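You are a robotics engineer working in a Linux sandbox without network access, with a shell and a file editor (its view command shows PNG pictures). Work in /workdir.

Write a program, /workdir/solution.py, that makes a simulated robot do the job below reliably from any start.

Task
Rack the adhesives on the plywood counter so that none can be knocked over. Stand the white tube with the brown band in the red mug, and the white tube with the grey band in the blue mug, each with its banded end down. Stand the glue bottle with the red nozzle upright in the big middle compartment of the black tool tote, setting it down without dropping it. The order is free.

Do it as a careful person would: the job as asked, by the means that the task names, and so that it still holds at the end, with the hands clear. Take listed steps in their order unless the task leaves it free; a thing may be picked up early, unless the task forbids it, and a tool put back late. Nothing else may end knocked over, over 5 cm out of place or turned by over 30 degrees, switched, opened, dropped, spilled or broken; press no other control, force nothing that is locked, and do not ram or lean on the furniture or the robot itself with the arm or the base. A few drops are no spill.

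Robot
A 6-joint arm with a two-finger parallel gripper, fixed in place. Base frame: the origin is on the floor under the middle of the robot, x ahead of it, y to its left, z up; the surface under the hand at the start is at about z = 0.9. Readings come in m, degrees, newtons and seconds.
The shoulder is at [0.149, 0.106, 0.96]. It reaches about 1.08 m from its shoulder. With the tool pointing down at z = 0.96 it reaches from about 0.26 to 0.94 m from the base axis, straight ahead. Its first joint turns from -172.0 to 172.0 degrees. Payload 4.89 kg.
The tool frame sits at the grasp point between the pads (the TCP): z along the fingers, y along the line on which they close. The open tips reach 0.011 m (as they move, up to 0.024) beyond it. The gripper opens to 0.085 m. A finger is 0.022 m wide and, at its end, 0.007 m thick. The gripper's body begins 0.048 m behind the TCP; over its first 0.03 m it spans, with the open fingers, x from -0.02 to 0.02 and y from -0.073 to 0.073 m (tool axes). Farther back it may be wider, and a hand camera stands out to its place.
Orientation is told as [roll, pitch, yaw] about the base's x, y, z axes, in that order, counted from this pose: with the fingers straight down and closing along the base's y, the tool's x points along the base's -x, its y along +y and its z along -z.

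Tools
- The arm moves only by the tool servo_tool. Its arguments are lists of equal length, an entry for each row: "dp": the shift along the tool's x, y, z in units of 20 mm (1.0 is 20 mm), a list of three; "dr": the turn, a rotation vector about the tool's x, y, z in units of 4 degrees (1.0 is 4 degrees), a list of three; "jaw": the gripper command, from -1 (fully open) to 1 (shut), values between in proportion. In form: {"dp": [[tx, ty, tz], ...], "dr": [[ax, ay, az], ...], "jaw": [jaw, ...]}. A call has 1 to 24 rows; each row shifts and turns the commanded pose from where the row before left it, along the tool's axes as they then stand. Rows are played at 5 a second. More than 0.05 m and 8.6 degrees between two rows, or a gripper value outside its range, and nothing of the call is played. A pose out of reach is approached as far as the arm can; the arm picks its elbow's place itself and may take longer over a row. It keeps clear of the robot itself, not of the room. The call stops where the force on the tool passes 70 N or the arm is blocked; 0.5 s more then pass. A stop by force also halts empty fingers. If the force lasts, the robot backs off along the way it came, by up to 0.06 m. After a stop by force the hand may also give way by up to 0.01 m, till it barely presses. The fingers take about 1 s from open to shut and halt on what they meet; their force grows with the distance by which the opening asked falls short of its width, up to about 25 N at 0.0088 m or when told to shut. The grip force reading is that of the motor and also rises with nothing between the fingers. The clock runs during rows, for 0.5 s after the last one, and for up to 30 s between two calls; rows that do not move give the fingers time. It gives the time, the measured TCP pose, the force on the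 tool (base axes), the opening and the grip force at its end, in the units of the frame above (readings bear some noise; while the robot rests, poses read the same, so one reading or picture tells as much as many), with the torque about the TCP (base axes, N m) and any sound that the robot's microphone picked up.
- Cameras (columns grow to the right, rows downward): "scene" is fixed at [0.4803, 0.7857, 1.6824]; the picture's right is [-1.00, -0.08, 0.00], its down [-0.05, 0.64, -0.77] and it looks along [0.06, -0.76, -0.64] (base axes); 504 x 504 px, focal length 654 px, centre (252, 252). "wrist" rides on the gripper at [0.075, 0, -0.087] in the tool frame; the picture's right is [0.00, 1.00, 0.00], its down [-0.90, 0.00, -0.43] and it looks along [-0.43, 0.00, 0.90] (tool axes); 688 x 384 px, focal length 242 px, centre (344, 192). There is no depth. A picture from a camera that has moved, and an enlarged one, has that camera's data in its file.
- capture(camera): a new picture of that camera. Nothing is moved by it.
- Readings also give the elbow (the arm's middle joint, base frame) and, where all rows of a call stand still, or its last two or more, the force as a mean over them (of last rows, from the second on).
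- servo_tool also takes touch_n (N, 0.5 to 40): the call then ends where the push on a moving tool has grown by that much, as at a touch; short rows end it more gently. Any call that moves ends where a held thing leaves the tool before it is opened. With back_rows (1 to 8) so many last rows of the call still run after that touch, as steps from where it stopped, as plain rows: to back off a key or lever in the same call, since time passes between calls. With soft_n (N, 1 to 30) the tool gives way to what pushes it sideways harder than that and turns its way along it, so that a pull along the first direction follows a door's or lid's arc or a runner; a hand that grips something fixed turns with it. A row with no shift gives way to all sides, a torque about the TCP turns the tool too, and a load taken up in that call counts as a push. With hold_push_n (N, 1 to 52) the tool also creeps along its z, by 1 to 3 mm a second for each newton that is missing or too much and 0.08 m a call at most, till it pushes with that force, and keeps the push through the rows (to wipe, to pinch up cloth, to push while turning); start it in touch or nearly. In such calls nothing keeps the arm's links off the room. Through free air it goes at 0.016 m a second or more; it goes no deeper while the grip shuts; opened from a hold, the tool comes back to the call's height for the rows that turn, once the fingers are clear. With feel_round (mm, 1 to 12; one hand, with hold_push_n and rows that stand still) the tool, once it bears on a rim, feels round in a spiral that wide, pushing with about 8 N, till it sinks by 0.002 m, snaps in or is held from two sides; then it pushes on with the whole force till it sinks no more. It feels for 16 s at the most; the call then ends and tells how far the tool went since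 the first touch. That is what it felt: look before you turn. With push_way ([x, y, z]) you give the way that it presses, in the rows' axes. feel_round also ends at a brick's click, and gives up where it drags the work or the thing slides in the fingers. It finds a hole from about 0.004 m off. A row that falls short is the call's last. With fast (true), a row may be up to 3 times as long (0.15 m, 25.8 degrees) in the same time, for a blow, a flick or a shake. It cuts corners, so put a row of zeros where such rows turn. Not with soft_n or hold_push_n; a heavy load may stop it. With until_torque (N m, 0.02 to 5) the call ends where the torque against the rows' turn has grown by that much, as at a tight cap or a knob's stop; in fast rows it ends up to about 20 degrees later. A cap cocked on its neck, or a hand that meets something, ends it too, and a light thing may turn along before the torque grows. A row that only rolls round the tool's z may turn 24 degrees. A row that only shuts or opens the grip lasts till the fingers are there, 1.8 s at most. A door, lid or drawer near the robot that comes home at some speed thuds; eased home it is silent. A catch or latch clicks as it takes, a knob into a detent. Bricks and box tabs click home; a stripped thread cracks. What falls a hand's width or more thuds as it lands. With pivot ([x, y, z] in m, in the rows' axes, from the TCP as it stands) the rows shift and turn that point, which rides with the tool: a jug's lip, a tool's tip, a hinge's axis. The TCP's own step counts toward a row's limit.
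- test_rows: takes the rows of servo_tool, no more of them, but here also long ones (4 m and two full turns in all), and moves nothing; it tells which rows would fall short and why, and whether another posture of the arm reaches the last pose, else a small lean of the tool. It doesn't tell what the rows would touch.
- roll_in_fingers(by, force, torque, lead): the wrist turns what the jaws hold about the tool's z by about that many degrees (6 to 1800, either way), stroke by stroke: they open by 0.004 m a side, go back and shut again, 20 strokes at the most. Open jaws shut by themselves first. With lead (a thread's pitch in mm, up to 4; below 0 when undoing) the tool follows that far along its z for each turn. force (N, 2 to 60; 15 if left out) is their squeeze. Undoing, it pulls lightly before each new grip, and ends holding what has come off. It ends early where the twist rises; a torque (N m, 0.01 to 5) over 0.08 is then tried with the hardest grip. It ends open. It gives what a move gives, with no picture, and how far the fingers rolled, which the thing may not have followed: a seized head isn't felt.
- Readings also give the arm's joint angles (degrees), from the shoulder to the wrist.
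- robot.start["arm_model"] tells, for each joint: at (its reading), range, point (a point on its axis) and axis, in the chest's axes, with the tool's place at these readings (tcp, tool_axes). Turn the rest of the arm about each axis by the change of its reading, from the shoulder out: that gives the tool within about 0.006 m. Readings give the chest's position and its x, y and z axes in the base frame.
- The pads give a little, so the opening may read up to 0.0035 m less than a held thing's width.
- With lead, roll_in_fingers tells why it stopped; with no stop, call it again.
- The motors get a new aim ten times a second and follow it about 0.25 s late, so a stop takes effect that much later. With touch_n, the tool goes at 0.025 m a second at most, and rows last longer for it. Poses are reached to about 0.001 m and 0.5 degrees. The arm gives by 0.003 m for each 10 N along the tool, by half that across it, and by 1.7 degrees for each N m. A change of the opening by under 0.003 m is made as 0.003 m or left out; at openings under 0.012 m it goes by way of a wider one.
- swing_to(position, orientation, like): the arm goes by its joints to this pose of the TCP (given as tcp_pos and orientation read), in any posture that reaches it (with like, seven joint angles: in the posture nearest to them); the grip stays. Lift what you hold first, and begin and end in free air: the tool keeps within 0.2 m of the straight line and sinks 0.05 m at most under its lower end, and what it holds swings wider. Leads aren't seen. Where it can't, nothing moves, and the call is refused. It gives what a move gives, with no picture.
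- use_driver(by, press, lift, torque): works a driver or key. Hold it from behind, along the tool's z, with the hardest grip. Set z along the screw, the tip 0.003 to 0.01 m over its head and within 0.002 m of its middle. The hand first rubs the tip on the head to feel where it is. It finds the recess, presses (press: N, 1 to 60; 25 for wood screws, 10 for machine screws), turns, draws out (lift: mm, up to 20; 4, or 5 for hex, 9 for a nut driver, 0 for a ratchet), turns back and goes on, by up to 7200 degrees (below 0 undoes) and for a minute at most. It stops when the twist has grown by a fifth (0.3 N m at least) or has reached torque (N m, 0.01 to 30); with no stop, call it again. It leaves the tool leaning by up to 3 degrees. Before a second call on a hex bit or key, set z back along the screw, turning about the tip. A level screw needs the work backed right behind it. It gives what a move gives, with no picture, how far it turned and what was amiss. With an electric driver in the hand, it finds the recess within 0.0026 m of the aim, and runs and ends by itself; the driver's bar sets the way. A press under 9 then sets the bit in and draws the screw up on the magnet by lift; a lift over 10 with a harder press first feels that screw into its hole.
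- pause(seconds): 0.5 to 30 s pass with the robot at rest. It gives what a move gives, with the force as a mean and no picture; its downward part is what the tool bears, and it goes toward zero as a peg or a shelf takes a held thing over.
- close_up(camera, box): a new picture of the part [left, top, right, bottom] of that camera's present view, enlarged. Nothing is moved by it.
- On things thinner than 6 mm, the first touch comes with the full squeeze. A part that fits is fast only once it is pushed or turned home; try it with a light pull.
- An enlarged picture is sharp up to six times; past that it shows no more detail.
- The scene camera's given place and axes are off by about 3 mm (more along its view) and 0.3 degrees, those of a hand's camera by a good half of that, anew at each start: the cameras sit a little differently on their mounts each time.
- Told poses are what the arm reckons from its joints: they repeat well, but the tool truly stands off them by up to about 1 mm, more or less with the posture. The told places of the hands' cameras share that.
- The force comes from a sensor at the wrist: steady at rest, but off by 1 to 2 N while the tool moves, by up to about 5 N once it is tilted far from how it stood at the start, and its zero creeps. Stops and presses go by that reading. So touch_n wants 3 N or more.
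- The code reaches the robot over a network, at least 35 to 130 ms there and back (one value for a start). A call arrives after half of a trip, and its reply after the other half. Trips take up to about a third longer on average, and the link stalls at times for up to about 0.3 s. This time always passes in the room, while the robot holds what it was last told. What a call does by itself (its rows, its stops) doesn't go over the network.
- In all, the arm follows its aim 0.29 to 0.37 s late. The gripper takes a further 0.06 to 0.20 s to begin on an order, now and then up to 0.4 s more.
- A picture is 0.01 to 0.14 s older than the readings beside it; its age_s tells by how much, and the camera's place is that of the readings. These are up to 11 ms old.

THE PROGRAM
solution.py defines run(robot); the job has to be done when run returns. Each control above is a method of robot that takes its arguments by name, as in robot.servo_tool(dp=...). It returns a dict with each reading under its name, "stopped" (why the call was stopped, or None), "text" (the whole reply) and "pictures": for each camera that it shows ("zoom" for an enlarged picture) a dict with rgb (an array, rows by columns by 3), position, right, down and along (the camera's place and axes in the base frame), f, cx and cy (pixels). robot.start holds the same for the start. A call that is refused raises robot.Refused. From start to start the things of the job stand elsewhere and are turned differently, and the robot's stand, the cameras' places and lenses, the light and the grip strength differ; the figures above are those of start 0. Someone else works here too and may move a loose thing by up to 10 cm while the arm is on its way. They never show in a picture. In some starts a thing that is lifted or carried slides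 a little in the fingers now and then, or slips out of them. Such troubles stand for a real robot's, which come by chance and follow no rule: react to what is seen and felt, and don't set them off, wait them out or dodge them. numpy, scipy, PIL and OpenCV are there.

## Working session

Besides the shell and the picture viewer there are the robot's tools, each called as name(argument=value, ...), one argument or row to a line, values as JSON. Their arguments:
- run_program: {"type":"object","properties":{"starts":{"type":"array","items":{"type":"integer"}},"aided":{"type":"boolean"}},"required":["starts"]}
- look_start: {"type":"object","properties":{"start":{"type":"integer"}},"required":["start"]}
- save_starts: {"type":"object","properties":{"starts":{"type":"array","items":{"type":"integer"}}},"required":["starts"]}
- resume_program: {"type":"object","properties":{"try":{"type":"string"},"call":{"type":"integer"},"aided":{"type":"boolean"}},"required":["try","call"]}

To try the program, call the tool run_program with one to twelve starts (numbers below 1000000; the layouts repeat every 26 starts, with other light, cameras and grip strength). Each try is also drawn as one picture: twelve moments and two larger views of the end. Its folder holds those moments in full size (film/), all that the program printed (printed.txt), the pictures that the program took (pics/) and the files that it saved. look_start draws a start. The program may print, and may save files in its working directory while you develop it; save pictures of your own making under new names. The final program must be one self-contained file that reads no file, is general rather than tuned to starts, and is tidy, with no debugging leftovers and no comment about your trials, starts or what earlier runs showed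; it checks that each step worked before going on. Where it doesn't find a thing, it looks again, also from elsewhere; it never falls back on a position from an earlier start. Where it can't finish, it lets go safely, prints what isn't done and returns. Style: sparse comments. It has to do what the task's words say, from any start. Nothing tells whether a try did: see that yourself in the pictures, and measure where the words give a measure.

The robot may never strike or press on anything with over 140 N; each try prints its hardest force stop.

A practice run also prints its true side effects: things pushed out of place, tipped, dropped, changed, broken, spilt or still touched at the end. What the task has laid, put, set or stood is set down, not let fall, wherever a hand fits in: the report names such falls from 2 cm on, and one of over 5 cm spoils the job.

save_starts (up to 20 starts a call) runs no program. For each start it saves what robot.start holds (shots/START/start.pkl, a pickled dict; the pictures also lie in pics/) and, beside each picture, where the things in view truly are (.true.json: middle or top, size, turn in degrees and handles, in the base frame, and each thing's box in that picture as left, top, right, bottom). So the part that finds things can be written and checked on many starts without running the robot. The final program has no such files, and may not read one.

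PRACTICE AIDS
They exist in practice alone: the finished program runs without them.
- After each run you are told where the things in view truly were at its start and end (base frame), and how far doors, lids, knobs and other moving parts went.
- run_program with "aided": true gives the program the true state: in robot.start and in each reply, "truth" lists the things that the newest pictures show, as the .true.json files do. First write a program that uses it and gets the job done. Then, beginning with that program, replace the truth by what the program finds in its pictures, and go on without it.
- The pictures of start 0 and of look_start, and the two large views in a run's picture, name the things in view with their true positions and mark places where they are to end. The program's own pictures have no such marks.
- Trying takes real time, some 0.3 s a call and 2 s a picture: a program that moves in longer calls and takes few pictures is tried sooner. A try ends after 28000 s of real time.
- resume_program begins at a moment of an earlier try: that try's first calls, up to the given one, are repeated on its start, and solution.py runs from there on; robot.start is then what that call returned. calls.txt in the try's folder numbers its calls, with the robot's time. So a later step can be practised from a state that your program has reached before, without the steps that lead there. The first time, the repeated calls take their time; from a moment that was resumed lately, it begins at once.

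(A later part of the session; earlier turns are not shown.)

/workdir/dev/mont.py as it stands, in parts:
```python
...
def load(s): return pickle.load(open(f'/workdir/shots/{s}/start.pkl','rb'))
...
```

View /workdir/dev/m0.png

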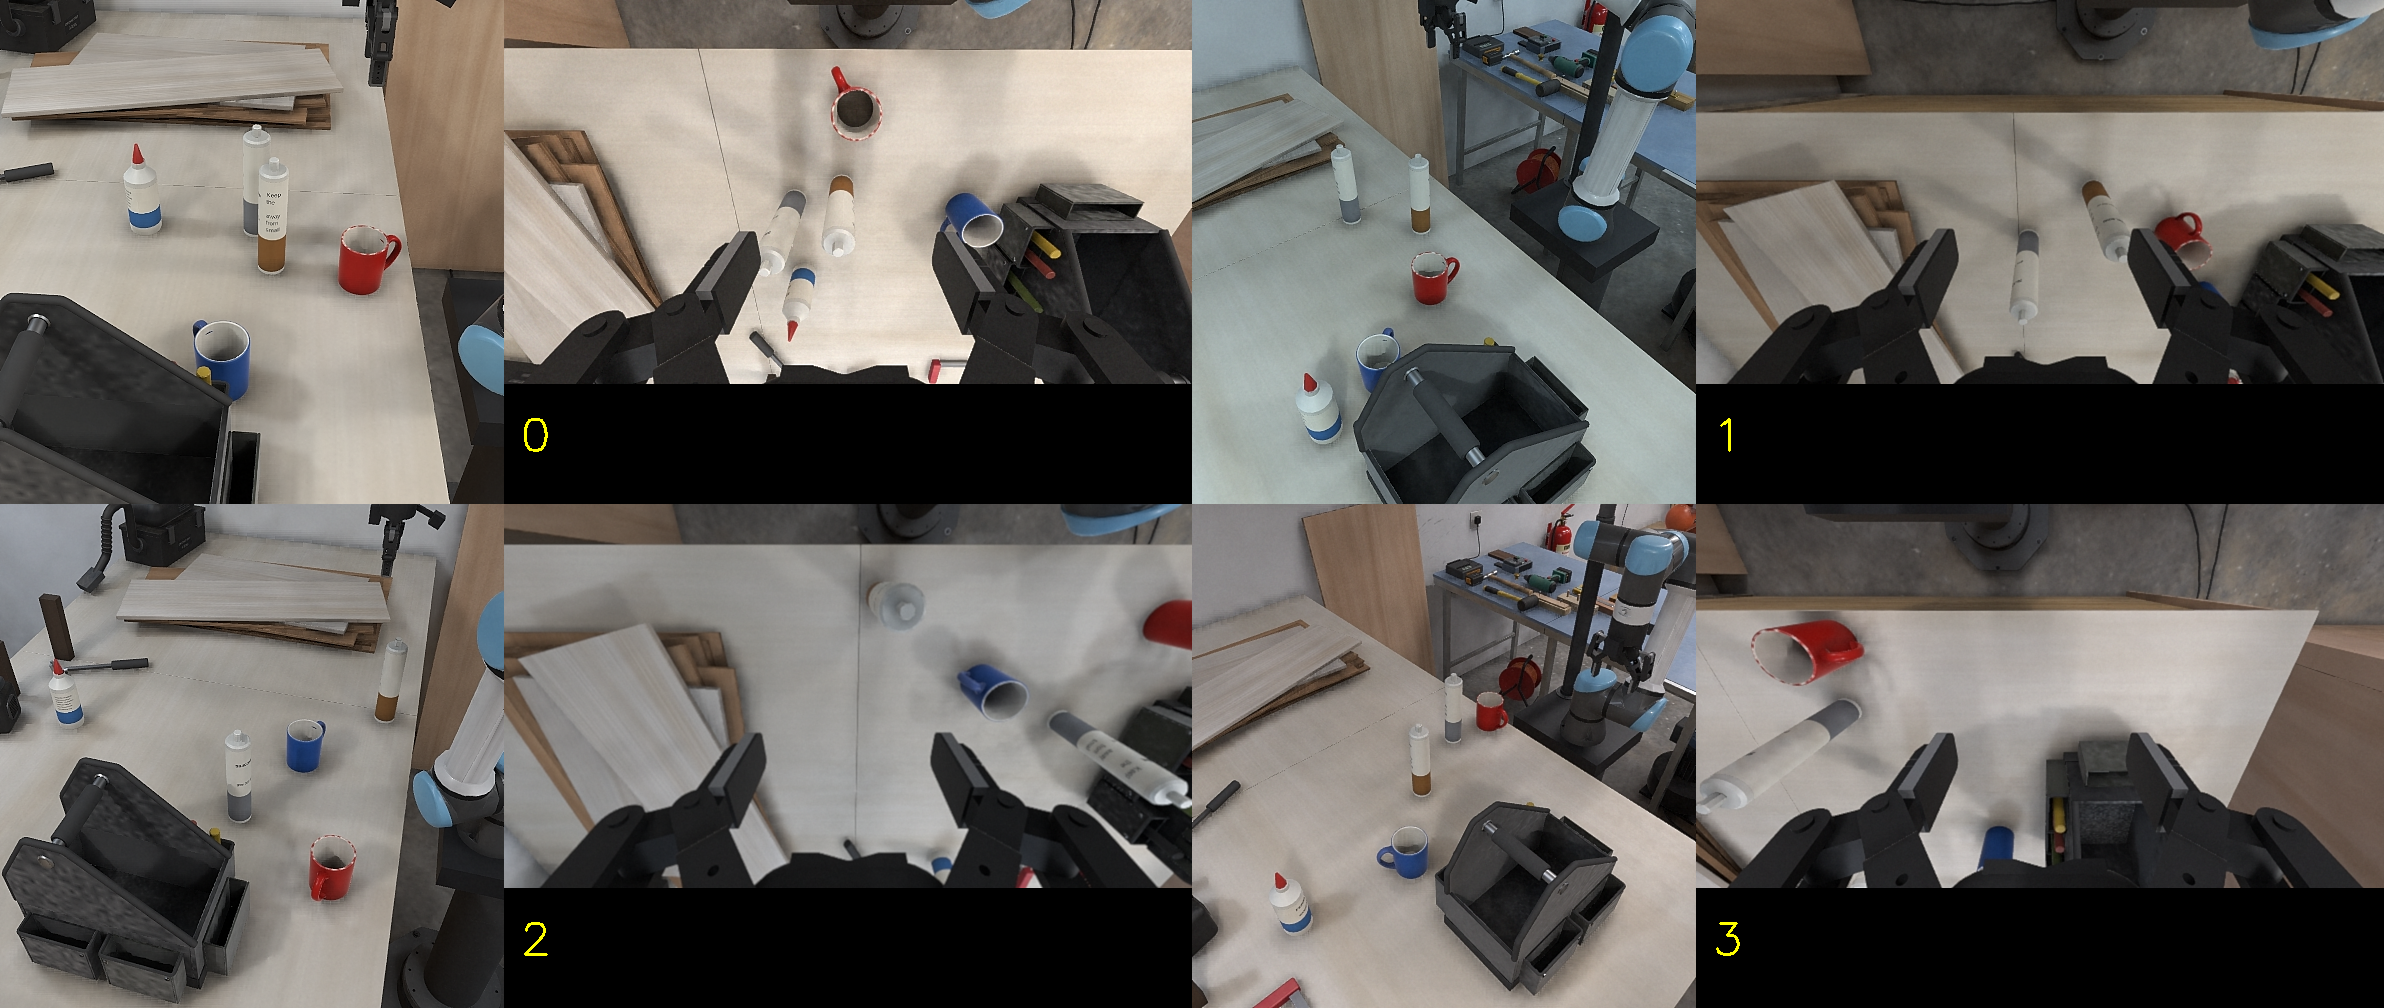

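View /workdir/dev/m12.png

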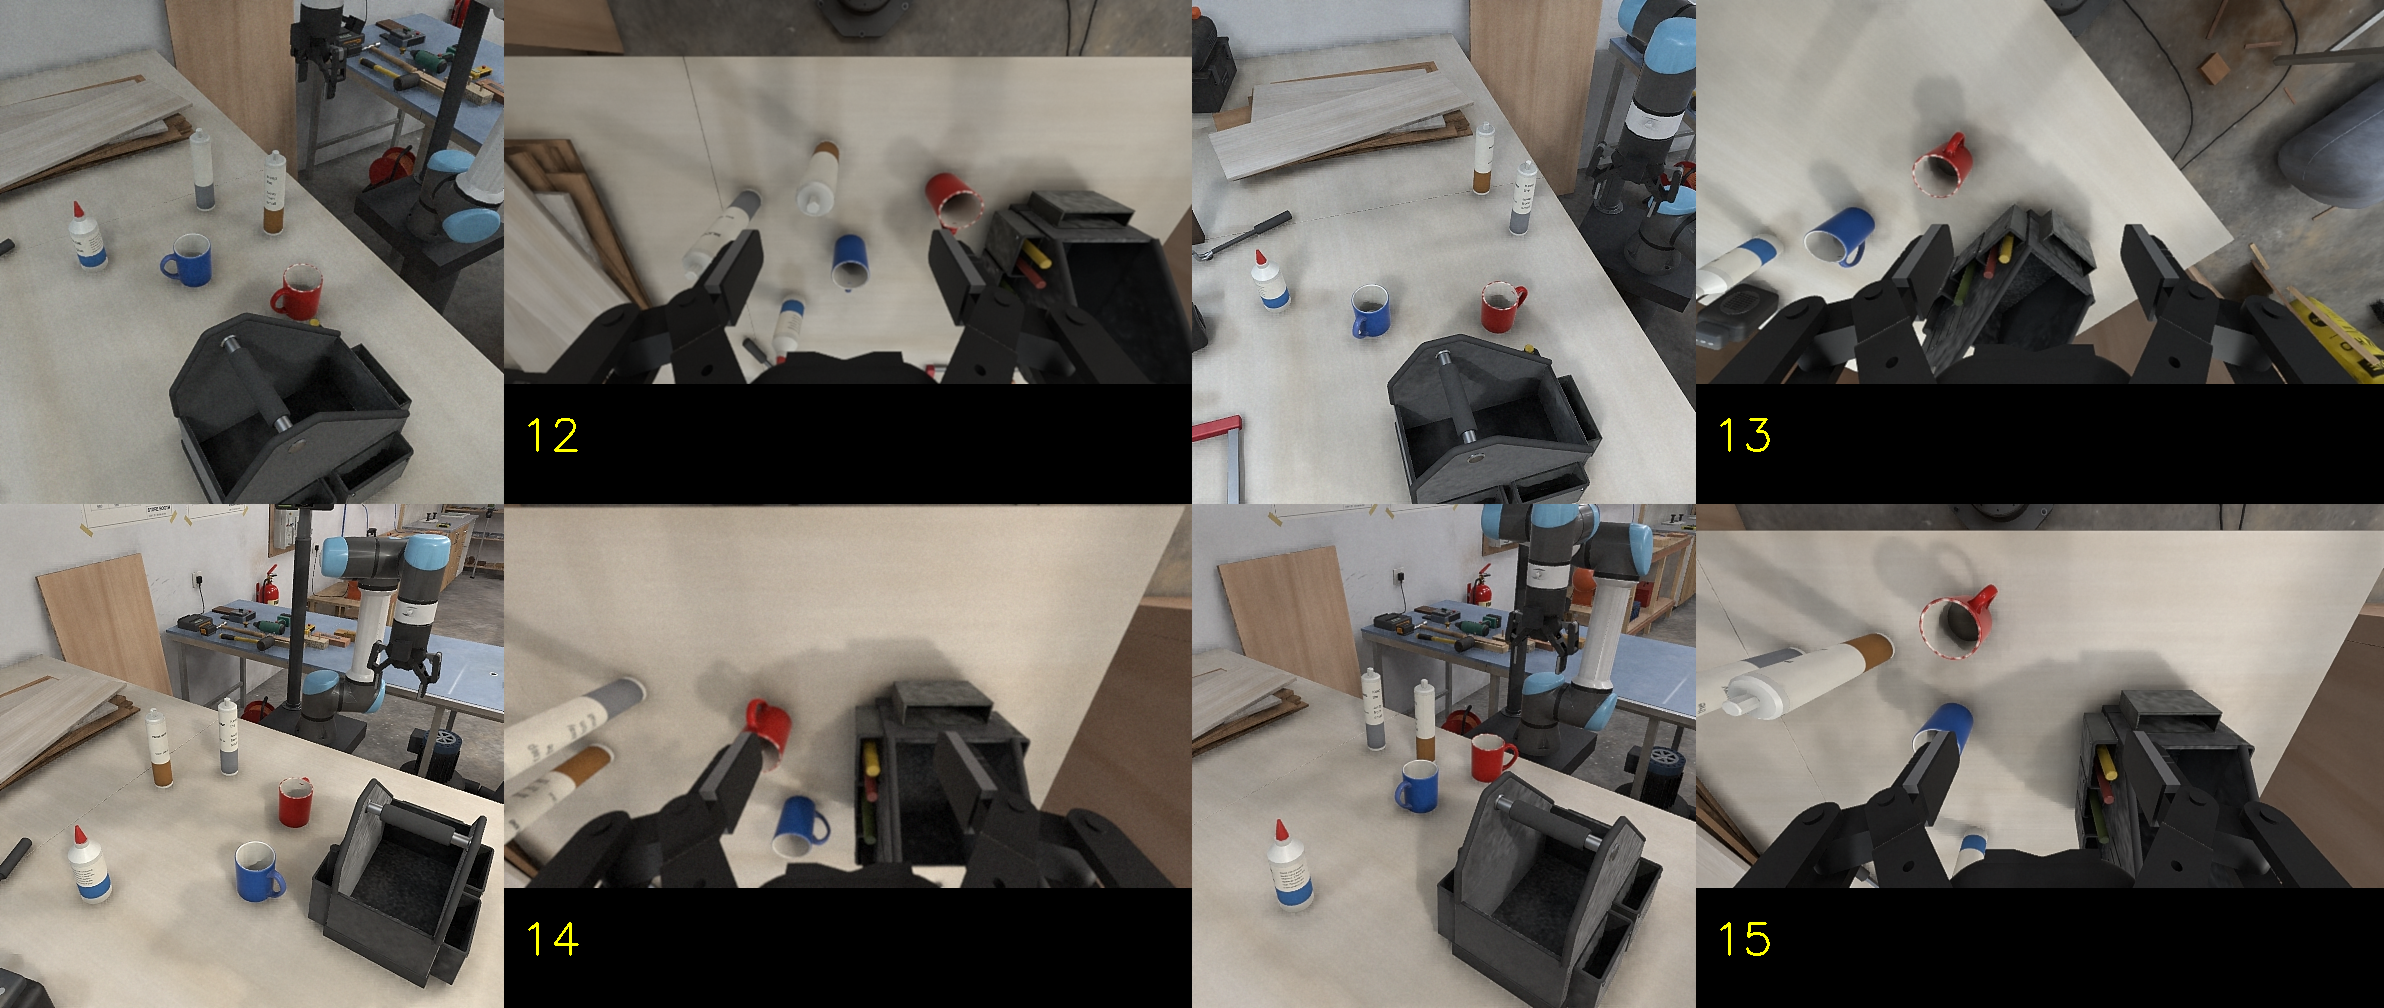

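View /workdir/dev/m16.png

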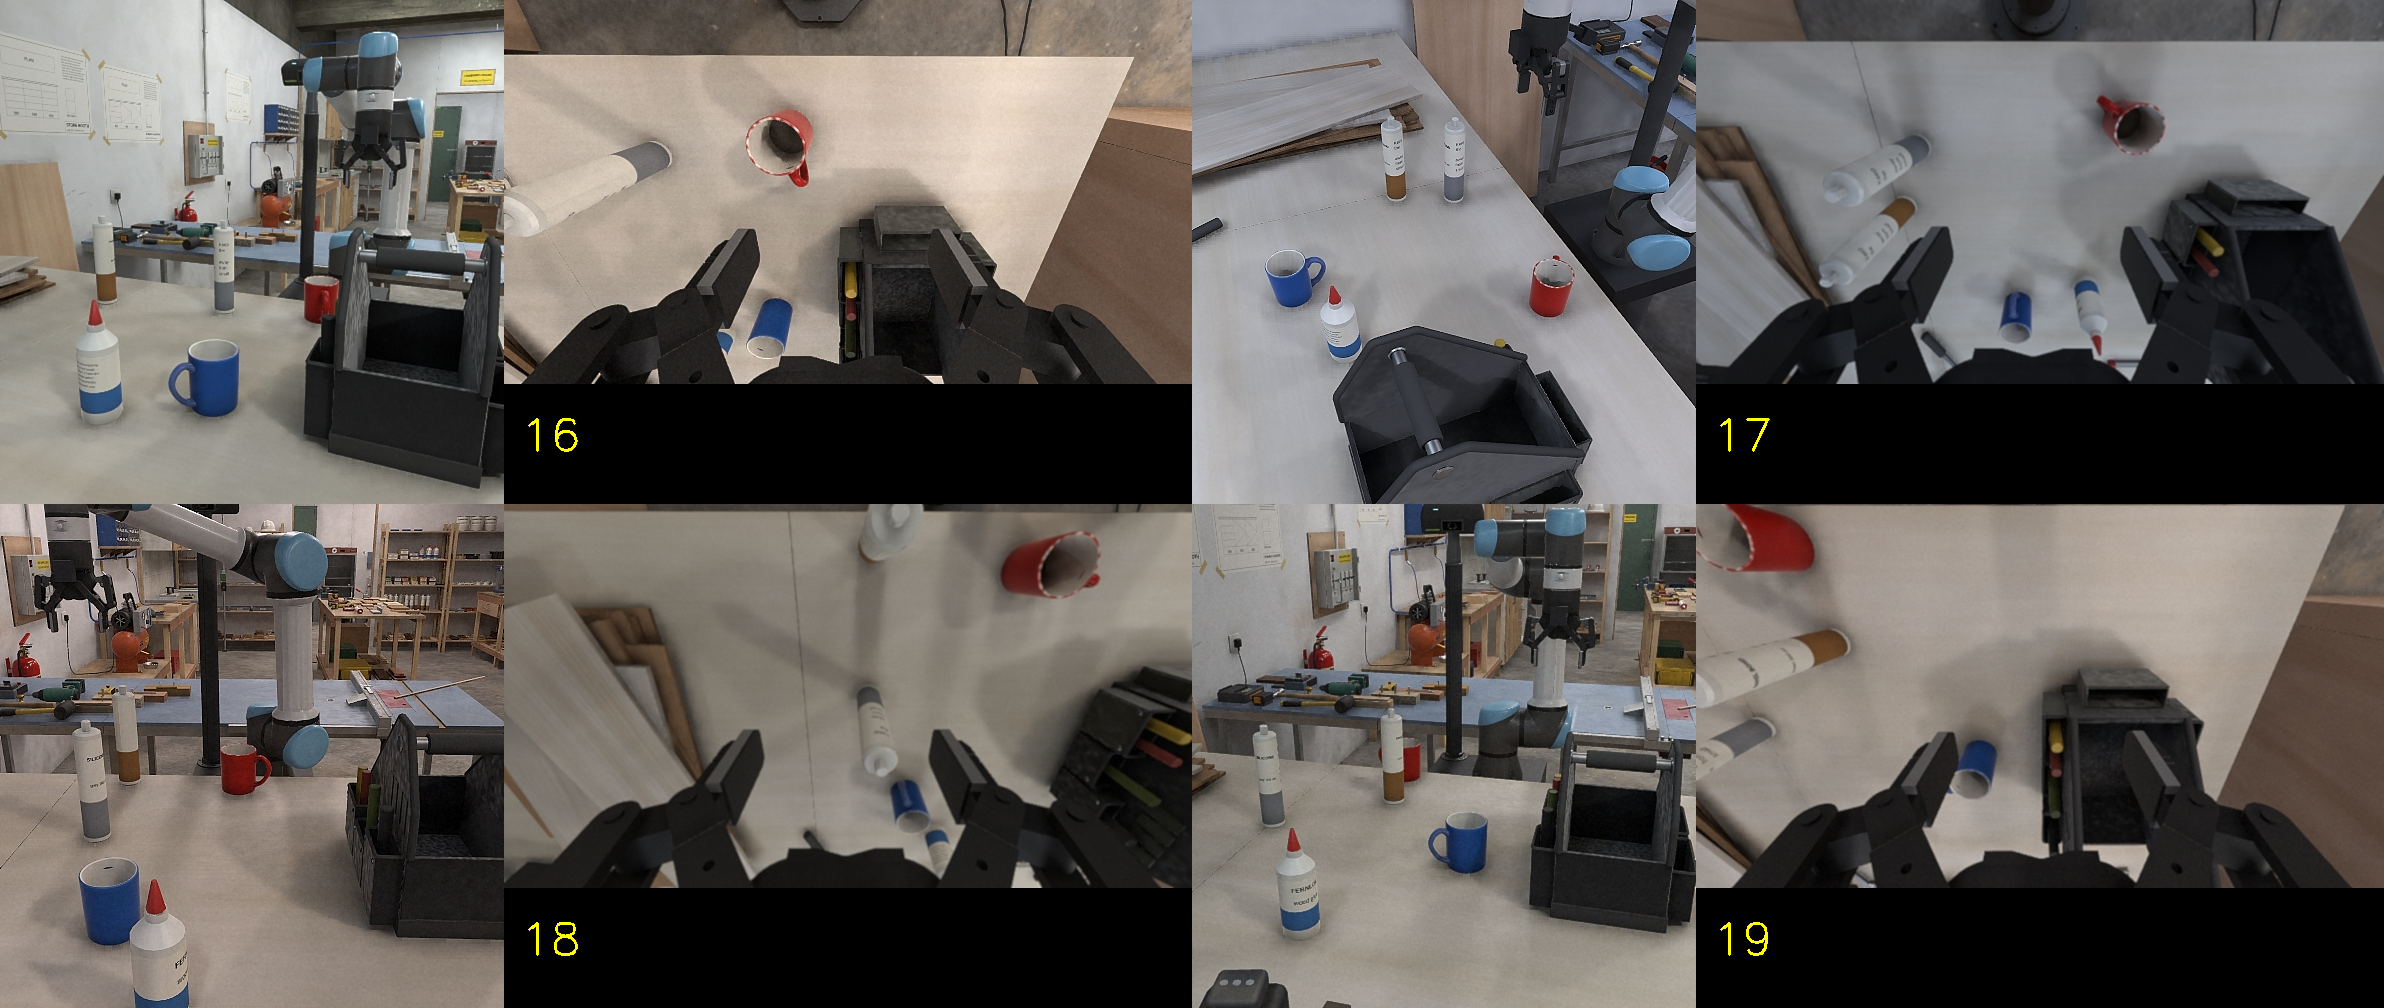

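```bash
cd /workdir; cat > dev/lib0.py <<'E'
import numpy as np, pickle
from scipy.spatial.transform import Rotation as Rot
R0=np.diag([-1.,1,-1])
def pose(r): return np.array(r['tcp_pos'],float), Rot.from_euler('xyz',r['orientation'],degrees=True).as_matrix()@R0
def tool(yaw,tilt): return Rot.from_euler('yz',[-tilt,yaw],degrees=True).as_matrix()@R0
class A:
    def __init__(s,robot): s.r=robot; s.last=robot.start; s.jaw=-1
    def move(s,p1,R1,step=0.04,**kw):
        p0,Ra=pose(s.last); p1=np.array(p1,float)
        rv=Rot.from_matrix(Ra.T@R1).as_rotvec()
        n=max(1,int(np.ceil(max(np.linalg.norm(p1-p0)/step,np.degrees(np.linalg.norm(rv))/7))))
        dp=[];dr=[];R=Ra
        for i in range(n):
            dp.append((R.T@(p1-p0)/n/0.02).tolist()); dr.append((np.degrees(rv)/n/4).tolist()); R=R@Rot.from_rotvec(rv/n).as_matrix()
        for i in range(0,n,24):
            s.last=s.r.servo_tool(dp=dp[i:i+24],dr=dr[i:i+24],jaw=[s.jaw]*len(dp[i:i+24]),**kw)
        p,R=pose(s.last)
        print('move err',np.round(p-p1,4),np.round(np.degrees(Rot.from_matrix(R.T@R1).as_rotvec()),2),s.last['stopped'],s.last['clock'],list(s.last.get('pictures',{})))
        return s.last
E
cat dev/lib0.py > solution.py; cat >> solution.py <<'E'
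def run(robot):
    a=A(robot); P=[]
    print(robot.start.get('truth'))
    for box in ([290,250,504,500],[50,310,150,410],[130,185,255,310],[210,320,300,410]):
        r=robot.close_up(camera='scene',box=box); print(r['text']); P.append(r['pictures']['zoom'])
    p,R=pose(a.last)
    a.move([p[0],p[1],1.35],R); print(a.last['text'])
    for p,R in (([0.55,0.479,1.36],tool(0,20)),([0.70,0.479,1.33],tool(0,25)),([0.68,0.30,1.33],tool(0,25)),([0.5,0.479,1.25],tool(0,55)),([0.6,0.0,1.38],tool(0,35))):
        a.move(p,R)
        r=robot.capture(camera='wrist'); P.append(r['pictures']['wrist'])
        r=robot.close_up(camera='wrist',box=[194,20,494,320]); P.append(r['pictures']['zoom'])
        print(r['text'])
    r=robot.capture(camera='scene'); P.append(r['pictures']['scene'])
    print(robot.test_rows(dp=[[0,0,10]],dr=[[0,0,0]],jaw=[-1]))
    pickle.dump(P,open('P.pkl','wb'))
E
```

```text
(no output)
```

run_program(
  starts=[14],
  aided=true,
)

```text
start 14: the program ran to its end; ended at 13 s after 22 calls; force stops 0; side effects: none; picture: runs/003_start14/film.png
truly, at the start (base frame, m): panel bond cartridge middle [0.665, -0.167, 1.014], turned 157.0 degrees; mug middle [0.577, 0.19, 0.947], turned -176.0 degrees; silicone cartridge middle [0.524, -0.05, 1.014], turned 60.0 degrees; mug middle [0.827, 0.24, 0.947], turned 80.0 degrees; glue bottle middle [1.007, -0.041, 0.992], turned 0.0 degrees; tool tote top [0.655, 0.479, 0.908], turned 0.0 degrees; nut driver middle [0.58, 0.369, 0.983], turned 0.0 degrees; nut driver middle [0.62, 0.369, 0.987], turned 0.0 degrees; nut driver middle [0.7, 0.369, 0.991], turned 0.0 degrees; tool tote middle [0.675, 0.479, 1.042], turned 0.0 degrees; nut driver middle [0.795, 0.369, 0.995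], turned 0.0 degrees
truly, at the end (base frame, m): panel bond cartridge middle [0.665, -0.167, 1.014], turned 157.0 degrees; mug middle [0.577, 0.19, 0.947], turned -176.0 degrees; silicone cartridge middle [0.524, -0.05, 1.014], turned 60.0 degrees; mug middle [0.827, 0.24, 0.947], turned 80.0 degrees; glue bottle middle [1.007, -0.041, 0.992], turned 0.0 degrees; tool tote top [0.655, 0.479, 0.908], turned 0.0 degrees
top_z': [0.916, 1.067]}, {'name': 'tool tote', 'centre': [0.675, 0.479, 1.042], 'size': [0.34, 0.26, 0.285], 'yaw': 0.0, 'tilt': 0, 'foot_top_z': [0.9, 1.185]}, {'name': 'nut driver', 'centre': [0.795, 0.369, 0.995], 'size': [0.02, 0.02, 0.159], 'yaw': 0.0, 'tilt': 0, 'foot_top_z': [0.916, 1.075]}]
2.02 times; it has an f, cx and cy of its own
5.04 times; it has an f, cx and cy of its own
4.03 times; it has an f, cx and cy of its own
5.60 times; it has an f, cx and cy of its own
move err [-0.0001  0.0002  0.    ] [0.  0.1 0. ] None 1.7 []
clock: 1.7
tcp_pos: [0.4217, 0.3353, 1.35]
orientation: [0.1, -0.1, 0.0]
wrist_force: [-0.5, 0.2, -0.8]
ft_torque: [-0.03, -0.05, -0.01]
grip_width: 0.0851
grasp_force: 0.0
joint angles: [27.1, 5.7, 0.0, 52.1, 57.9, 90.0, 27.1]
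elbow: [0.0938, 0.0252, 1.3826]
joints allow a turn about the tool's z of: [140.0, -200.0]
chest position: [0.0001, -0.0001, 0.9599]
chest axes: [[1.0, 0.0, 0.0], [0.0, 1.0, 0.0], [0.0, 0.0, 1.0]]
move err [-0.0006  0.0005 -0.0001] [-0.23 -0.1  -0.09] None 3.4 []
1.28 times; it has an f, cx and cy of its own
move err [-0.0191 -0.0015  0.0018] [ 0.24 -0.4   0.09] None 5.2 []
1.28 times; it has an f, cx and cy of its own
move err [ 0.      0.     -0.0001] [ 0.4 -0.2 -0. ] None 7.2 []
1.28 times; it has an f, cx and cy of its own
move err [ 0.0006  0.001  -0.0018] [-0.37  0.3   0.23] None 9.4 []
1.28 times; it has an f, cx and cy of its own
move err [ 0.0008 -0.0012 -0.001 ] [0.27 0.1  0.25] None 12.8 []
1.28 times; it has an f, cx and cy of its own
{'stopped': None, 'text': 'every row is in reach', 'every row is in reach': '', 'truth': [{'name': 'panel bond cartridge', 'centre': [0.665, -0.167, 1.014], 'size': [0.048, 0.048, 0.228], 'yaw': 157.0, 'tilt': 0, 'foot_top_z': [0.9, 1.128]}, {'name': 'mug', 'centre': [0.577, 0.19, 0.947], 'size': [0.116, 0.078, 0.095], 'yaw': -176.0, 'tilt': 0, 'foot_top_z': [0.9, 0.995], 'handles': [[0.524, 0.186, 0.955]]}, {'name': 'silicone cartridge', 'centre': [0.524, -0.05, 1.014], 'size': [0.048, 0.048, 0.228], 'yaw': 60.0, 'tilt': 0, 'foot_top_z': [0.9, 1.128]}, {'name': 'mug', 'centre': [0.827, 0.24, 0.947], 'size': [0.116, 0.078, 0.095], 'yaw': 80.0, 'tilt': 0, 'foot_top_z': [0.9, 0.995], 'handles': [[0.836, 0.293, 0.955]]}, {'name': 'glue bottle', 'centre': [1.007, -0.041, 0.992], 'size': [0.06, 0.06, 0.185], 'yaw': 0.0, 'tilt': 0, 'foot_top_z': [0.9, 1.085]}, {'name': 'tool tote', 'top': [0.655, 0.479, 0.908], 'size': [0.2, 0.15], 'yaw': 0.0}], 'pictures': {}}
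```

```bash
cd /workdir; ls runs/003_start14 runs/003_start14/*/; cat runs/003_start14/calls.txt | cut -c1-200; python3 -c "
import pickle,cv2,numpy as np
P=pickle.load(open('runs/003_start14/P.pkl','rb'))
for p in P: print(p['rgb'].shape,p['f'],p['cx'],p['cy'],p['position'],p['along'])
cv2.imwrite('dev/a.png',np.hstack([cv2.copyMakeBorder(p['rgb'][...,::-1],0,504-p['rgb'].shape[0],0,0,0) for p in P[:4]]))
cv2.imwrite('dev/b.png',np.vstack([np.hstack([P[i]['rgb'][...,::-1] for i in (4,6)]),np.hstack([P[i]['rgb'][...,::-1] for i in (8,10)])]))
"
```

```text
runs/003_start14:
P.pkl
calls.txt
film
film.png
pics
printed.txt
solution.py

runs/003_start14/film/:
00_0s.png
01_0s.png
02_5s.png
03_5s.png
04_5s.png
05_13s.png
06_13s.png
07_13s.png
08_13s.png
09_13s.png
10_13s.png
11_13s.png

runs/003_start14/pics/:
000_scene.json
000_scene.png
000_wrist.json
000_wrist.png
001_zoom.json
001_zoom.png
002_zoom.json
002_zoom.png
003_zoom.json
003_zoom.png
004_zoom.json
004_zoom.png
007_wrist.json
007_wrist.png
008_zoom.json
008_zoom.png
011_wrist.json
011_wrist.png
012_zoom.json
012_zoom.png
014_wrist.json
014_wrist.png
015_zoom.json
015_zoom.png
017_wrist.json
017_wrist.png
018_zoom.json
018_zoom.png
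021_wrist.json
021_wrist.png
022_zoom.json
022_zoom.png
023_scene.json
023_scene.png
1 0.1 s close_up
2 0.1 s close_up
3 0.2 s close_up
4 0.2 s close_up
5 1.7 s servo_tool
6 3.4 s servo_tool
7 3.5 s capture
8 3.5 s close_up
9 5.2 s servo_tool
10 5.2 s capture
11 5.3 s close_up
12 7.2 s servo_tool
13 7.2 s capture
14 7.3 s close_up
15 9.4 s servo_tool
16 9.4 s capture
17 9.5 s close_up
18 12.8 s servo_tool
19 12.8 s capture
20 12.9 s close_up
21 13.0 s capture
22 13.0 s test_rows
(504, 504, 3) 890.0 -4.0 4.0 [1.324  0.5347 1.6364] [-0.6918 -0.4412 -0.5717]
(504, 504, 3) 2224.9 1018.1 -292.3 [1.324  0.5347 1.6364] [-0.6918 -0.4412 -0.5717]
(504, 504, 3) 1780.0 491.9 270.1 [1.324  0.5347 1.6364] [-0.6918 -0.4412 -0.5717]
(504, 504, 3) 2472.2 235.2 -380.8 [1.324  0.5347 1.6364] [-0.6918 -0.4412 -0.5717]
(384, 688, 3) 242.5 344.0 192.0 [0.4502 0.4793 1.4158] [ 0.7122 -0.0047 -0.702 ]
(384, 688, 3) 310.4 344.0 220.2 [0.4503 0.4794 1.4155] [ 0.7121 -0.0047 -0.702 ]
(384, 688, 3) 242.5 344.0 192.0 [0.5767 0.4764 1.3796] [ 0.767   0.0052 -0.6417]
(384, 688, 3) 310.4 344.0 220.2 [0.5768 0.4765 1.3796] [ 0.7669  0.0051 -0.6418]
(384, 688, 3) 242.5 344.0 192.0 [0.5761 0.2987 1.3772] [ 0.7694  0.006  -0.6387]
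(384, 688, 3) 310.4 344.0 220.2 [0.5761 0.2988 1.3772] [ 0.7694  0.0059 -0.6387]
(384, 688, 3) 242.5 344.0 192.0 [0.3868 0.4793 1.2357] [ 0.9872 -0.0029 -0.1599]
(384, 688, 3) 310.4 344.0 220.2 [0.3868 0.4794 1.2357] [ 0.9871 -0.0028 -0.1601]
(384, 688, 3) 242.5 344.0 192.0 [ 0.4899 -0.0025  1.4073] [ 0.8712  0.0045 -0.4909]
(384, 688, 3) 310.4 344.0 220.2 [ 0.4899 -0.0024  1.4073] [ 0.8712  0.0039 -0.4909]
(504, 504, 3) 441.5 252.0 252.0 [1.324  0.5347 1.6364] [-0.6918 -0.4412 -0.5717]
```

View /workdir/dev/a.png

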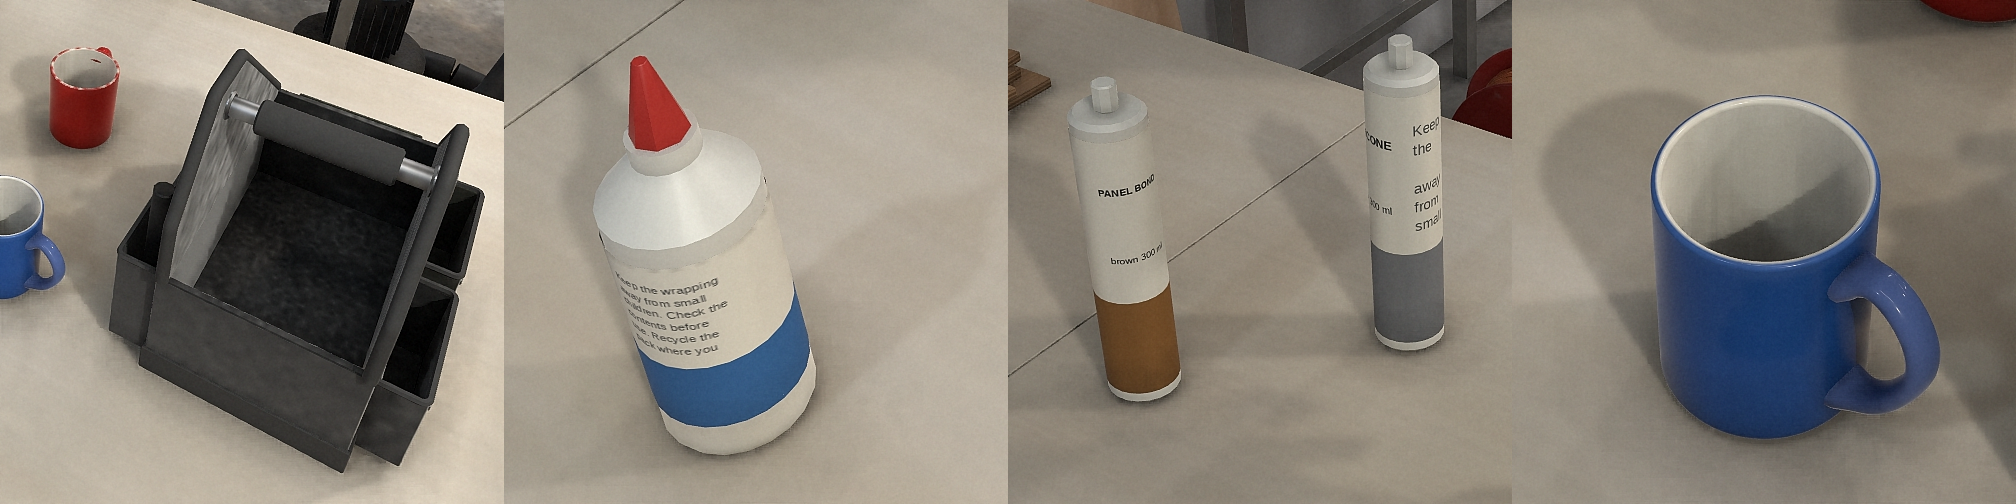

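View /workdir/dev/b.png

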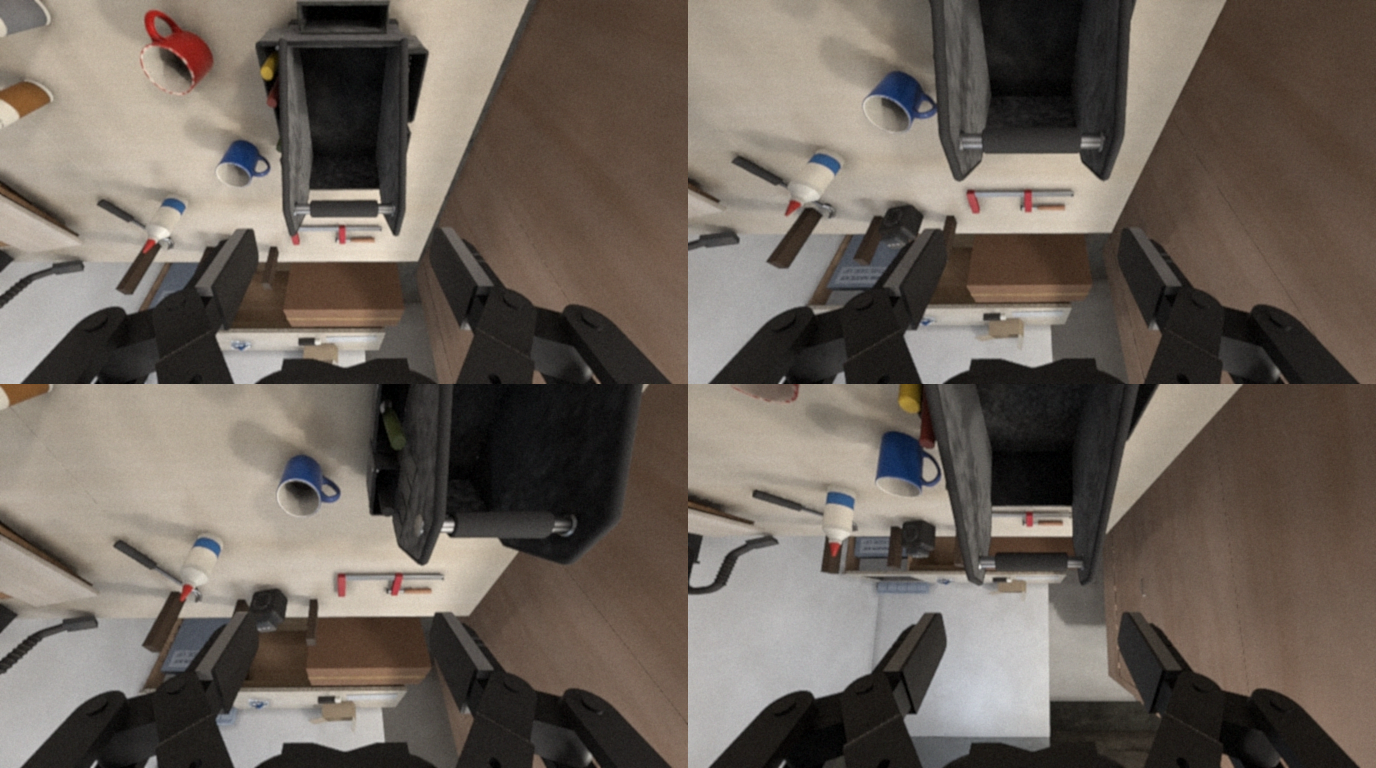

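```bash
cd /workdir; cat > dev/g.py <<'E'
import pickle,cv2,numpy as np
def proj(p,X):
    d=np.asarray(X,float)-p['position']; z=d@p['along']
    return np.stack([p['cx']+p['f']*(d@p['right'])/z,p['cy']+p['f']*(d@p['down'])/z],-1)
def ray(p,u,v):
    d=p['along']+p['right']*(u-p['cx'])/p['f']+p['down']*(v-p['cy'])/p['f']; return d/np.linalg.norm(d)
def onplane(p,u,v,ax,val):
    d=ray(p,u,v); return p['position']+d*(val-p['position'][ax])/d[ax]
def tri(L):
    A=np.zeros((3,3));b=np.zeros(3)
    for p,u,v in L:
        d=ray(p,u,v);M=np.eye(3)-np.outer(d,d);A+=M;b+=M@p['position']
    X=np.linalg.solve(A,b); return X,[np.round(proj(p,X)-(u,v),1) for p,u,v in L]
def big(p,box,s,gamma=0.6,grid=20):
    l,t,r,b=box
    im=p['rgb'][t:b,l:r,::-1].astype(float)/255
    im=(cv2.resize(im,None,fx=s,fy=s,interpolation=cv2.INTER_CUBIC).clip(0,1)**gamma*255).astype(np.uint8)
    if grid:
      for x in range((l+grid-1)//grid*grid,r,grid):
        cv2.line(im,(int((x-l)*s),0),(int((x-l)*s),8),(0,255,255));cv2.putText(im,str(x),(int((x-l)*s),20),0,0.35,(0,255,255))
      for y in range((t+grid-1)//grid*grid,b,grid):
        cv2.line(im,(0,int((y-t)*s)),(8,int((y-t)*s)),(0,255,255));cv2.putText(im,str(y),(10,int((y-t)*s)+4),0,0.35,(0,255,255))
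    return im
E
python3 -c "
import sys; sys.path.insert(0,'dev')
from g import *
P=pickle.load(open('runs/003_start14/P.pkl','rb'))
cv2.imwrite('dev/a.png',np.hstack([big(P[0],(0,0,504,504),2,grid=0),big(P[5],(200,0,536,336),3,grid=0)]))
"
```

```text
(no output)
```

View /workdir/dev/a.png

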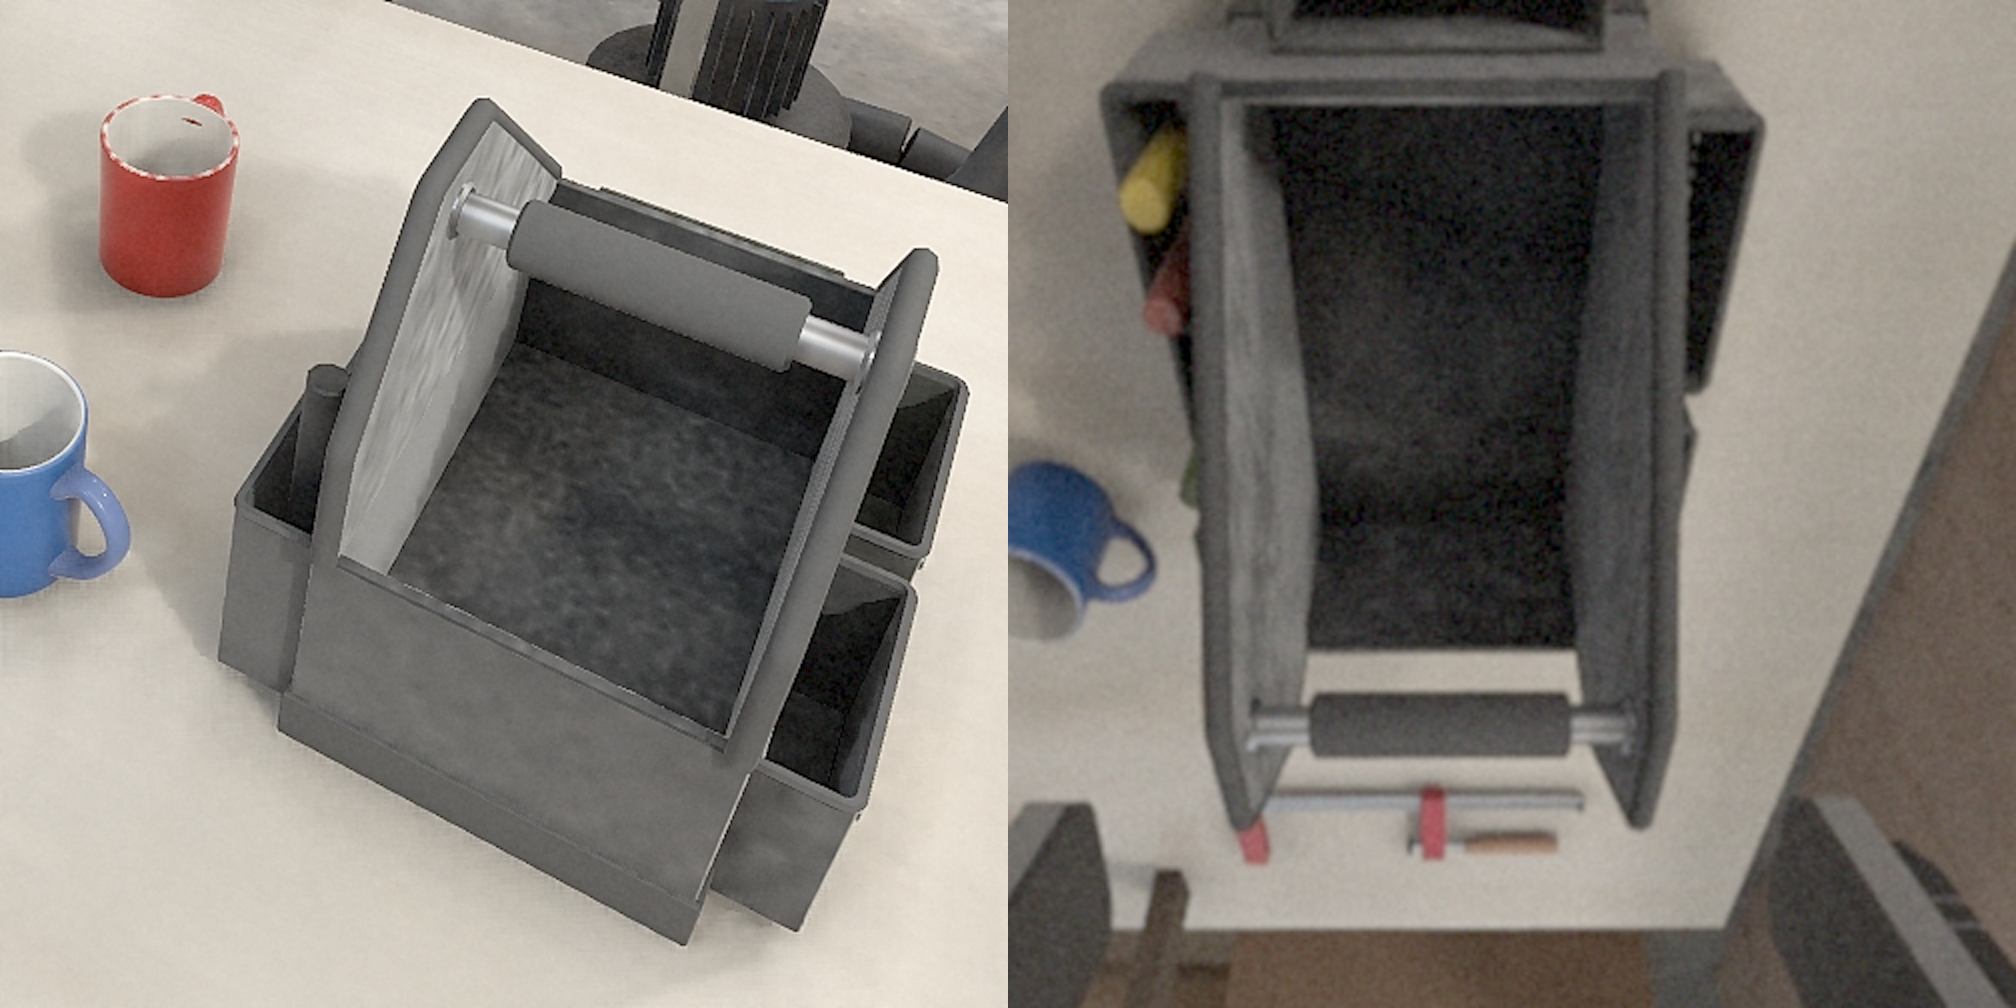

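```bash
cd /workdir; python3 -c "
import sys; sys.path.insert(0,'dev')
from g import *
np.set_printoptions(precision=4,suppress=True)
P=pickle.load(open('runs/003_start14/P.pkl','rb'))
C=np.array([0.675,0.479,0.9])
S=lambda u,v:(P[0],u/2,v/2)
W=lambda u,v:(P[5],200+(u-1008)/3,v/3)
for n,L in dict(gripL=[S(516,233),W(1312,724)],gripR=[S(798,335),W(1570,724)],barL=[S(462,212),W(1255,724)],barR=[S(868,357),W(1628,726)],farwallL=[S(340,560),W(1310,648)],farwallR=[S(727,738),W(1578,648)],nearwallL=[S(558,180),W(1222,98)],nearR=[S(876,290),W(1655,95)],pocketRnear=[S(966,382),W(1760,122)]).items():
    X,e=tri(L); print(n,X-C,e)
for n,(u,v) in dict(a=(279,730),b=(686,945),c=(219,660),d=(798,930)).items(): print(n,onplane(*S(u,v),2,0.9)-C)
for n,(u,v) in dict(a=(517,342),b=(812,458)).items(): print('floor',n,onplane(*S(u,v),2,0.908)-C)
print('gable L')
for u,v in ((483,102),(425,182),(340,445),(325,560),(556,170)): print(onplane(*S(u,v),1,0.479-0.085)-C)
print('gable R')
for u,v in ((926,252),(890,350),(805,610),(740,755)): print(onplane(*S(u,v),1,0.479+0.085)-C)
print('gable W')
for u,v in ((1205,80),(1215,720),(1245,825)): print(onplane(*W(u,v),1,0.479-0.085)-C)
for u,v in ((1670,78),(1668,720),(1640,825)): print(onplane(*W(u,v),1,0.479+0.085)-C)
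print('pockets')
print(onplane(*S(236,497),1,0.479-0.13)-C,onplane(*S(860,805),1,0.479+0.13)-C)
print('counter',onplane(*W(1725,928),2,0.9),onplane(*W(2015,240),2,0.9))
"
```

```text
gripL [ 0.0821 -0.056   0.2514] [array([-1.2, -0.6]), array([ 0.8, -0.2])]
gripR [0.0814 0.0542 0.2522] [array([0.7, 0.2]), array([-0.4, -0. ])]
barL [ 0.0815 -0.0798  0.2517] [array([-2.1, -1.3]), array([ 1.5, -0.3])]
barR [0.0809 0.0788 0.2537] [array([1. , 0.2]), array([-0.5, -0. ])]
farwallL [ 0.1658 -0.0796  0.1199] [array([-0.3, -0.2]), array([ 0.1, -0. ])]
farwallR [0.1641 0.0789 0.1217] [array([1.2, 0.4]), array([-0.5, -0. ])]
nearwallL [-0.1244 -0.0816  0.1199] [array([-1.3, -0.7]), array([ 1.3, -0.1])]
nearR [-0.1251  0.0789  0.1209] [array([0.1, 0. ]), array([-0.1, -0. ])]
pocketRnear [-0.1097  0.1278  0.0981] [array([-0.7, -0.1]), array([ 0.5, -0.1])]
a [ 0.1744 -0.0913  0.    ]
b [0.1737 0.0919 0.    ]
c [ 0.1561 -0.1309  0.    ]
d [0.1424 0.1295 0.    ]
floor a [-0.1138 -0.0796  0.008 ]
floor b [-0.1154  0.079   0.008 ]
gable L
[ 0.0532 -0.085   0.2866]
[ 0.1194 -0.085   0.2912]
[ 0.1737 -0.085   0.1949]
[ 0.1682 -0.085   0.1185]
[-0.1393 -0.085   0.1137]
gable R
[0.0358 0.085  0.2743]
[0.0593 0.085  0.2423]
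[0.1752 0.085  0.2168]
[0.1515 0.085  0.0994]
gable W
[-0.1339 -0.085   0.1352]
[ 0.0375 -0.085   0.2881]
[ 0.1086 -0.085   0.2859]
[-0.1291  0.085   0.1143]
[0.0422 0.085  0.2839]
[0.1122 0.085  0.2832]
pockets
[ 0.1615 -0.13    0.1226] [0.1394 0.13   0.0881]
counter [1.3961 0.7911 0.9   ] [0.6498 0.7873 0.9   ]
```

look_start(
  start=24,
)

```text
clock: 0.0
tcp_pos: [0.53, 0.1216, 1.2259]
orientation: [0.0, 0.0, 0.1]
wrist_force: [0.0, 0.0, 0.0]
ft_torque: [0.0, 0.0, 0.0]
grip_width: 0.0853
grasp_force: 0.1
joint angles: [-1.5, -2.2, 0.0, 80.0, 77.7, 90.0, -1.6]
elbow: [0.044, 0.0072, 1.385]
chest position: [0.0, 0.0, 0.9601]
chest axes: [[1.0, 0.0, 0.0], [0.0, 1.0, 0.0], [0.0, 0.0, 1.0]]
pictures: runs/004_start24/pics/000_scene.png, runs/004_start24/pics/000_wrist.png
```

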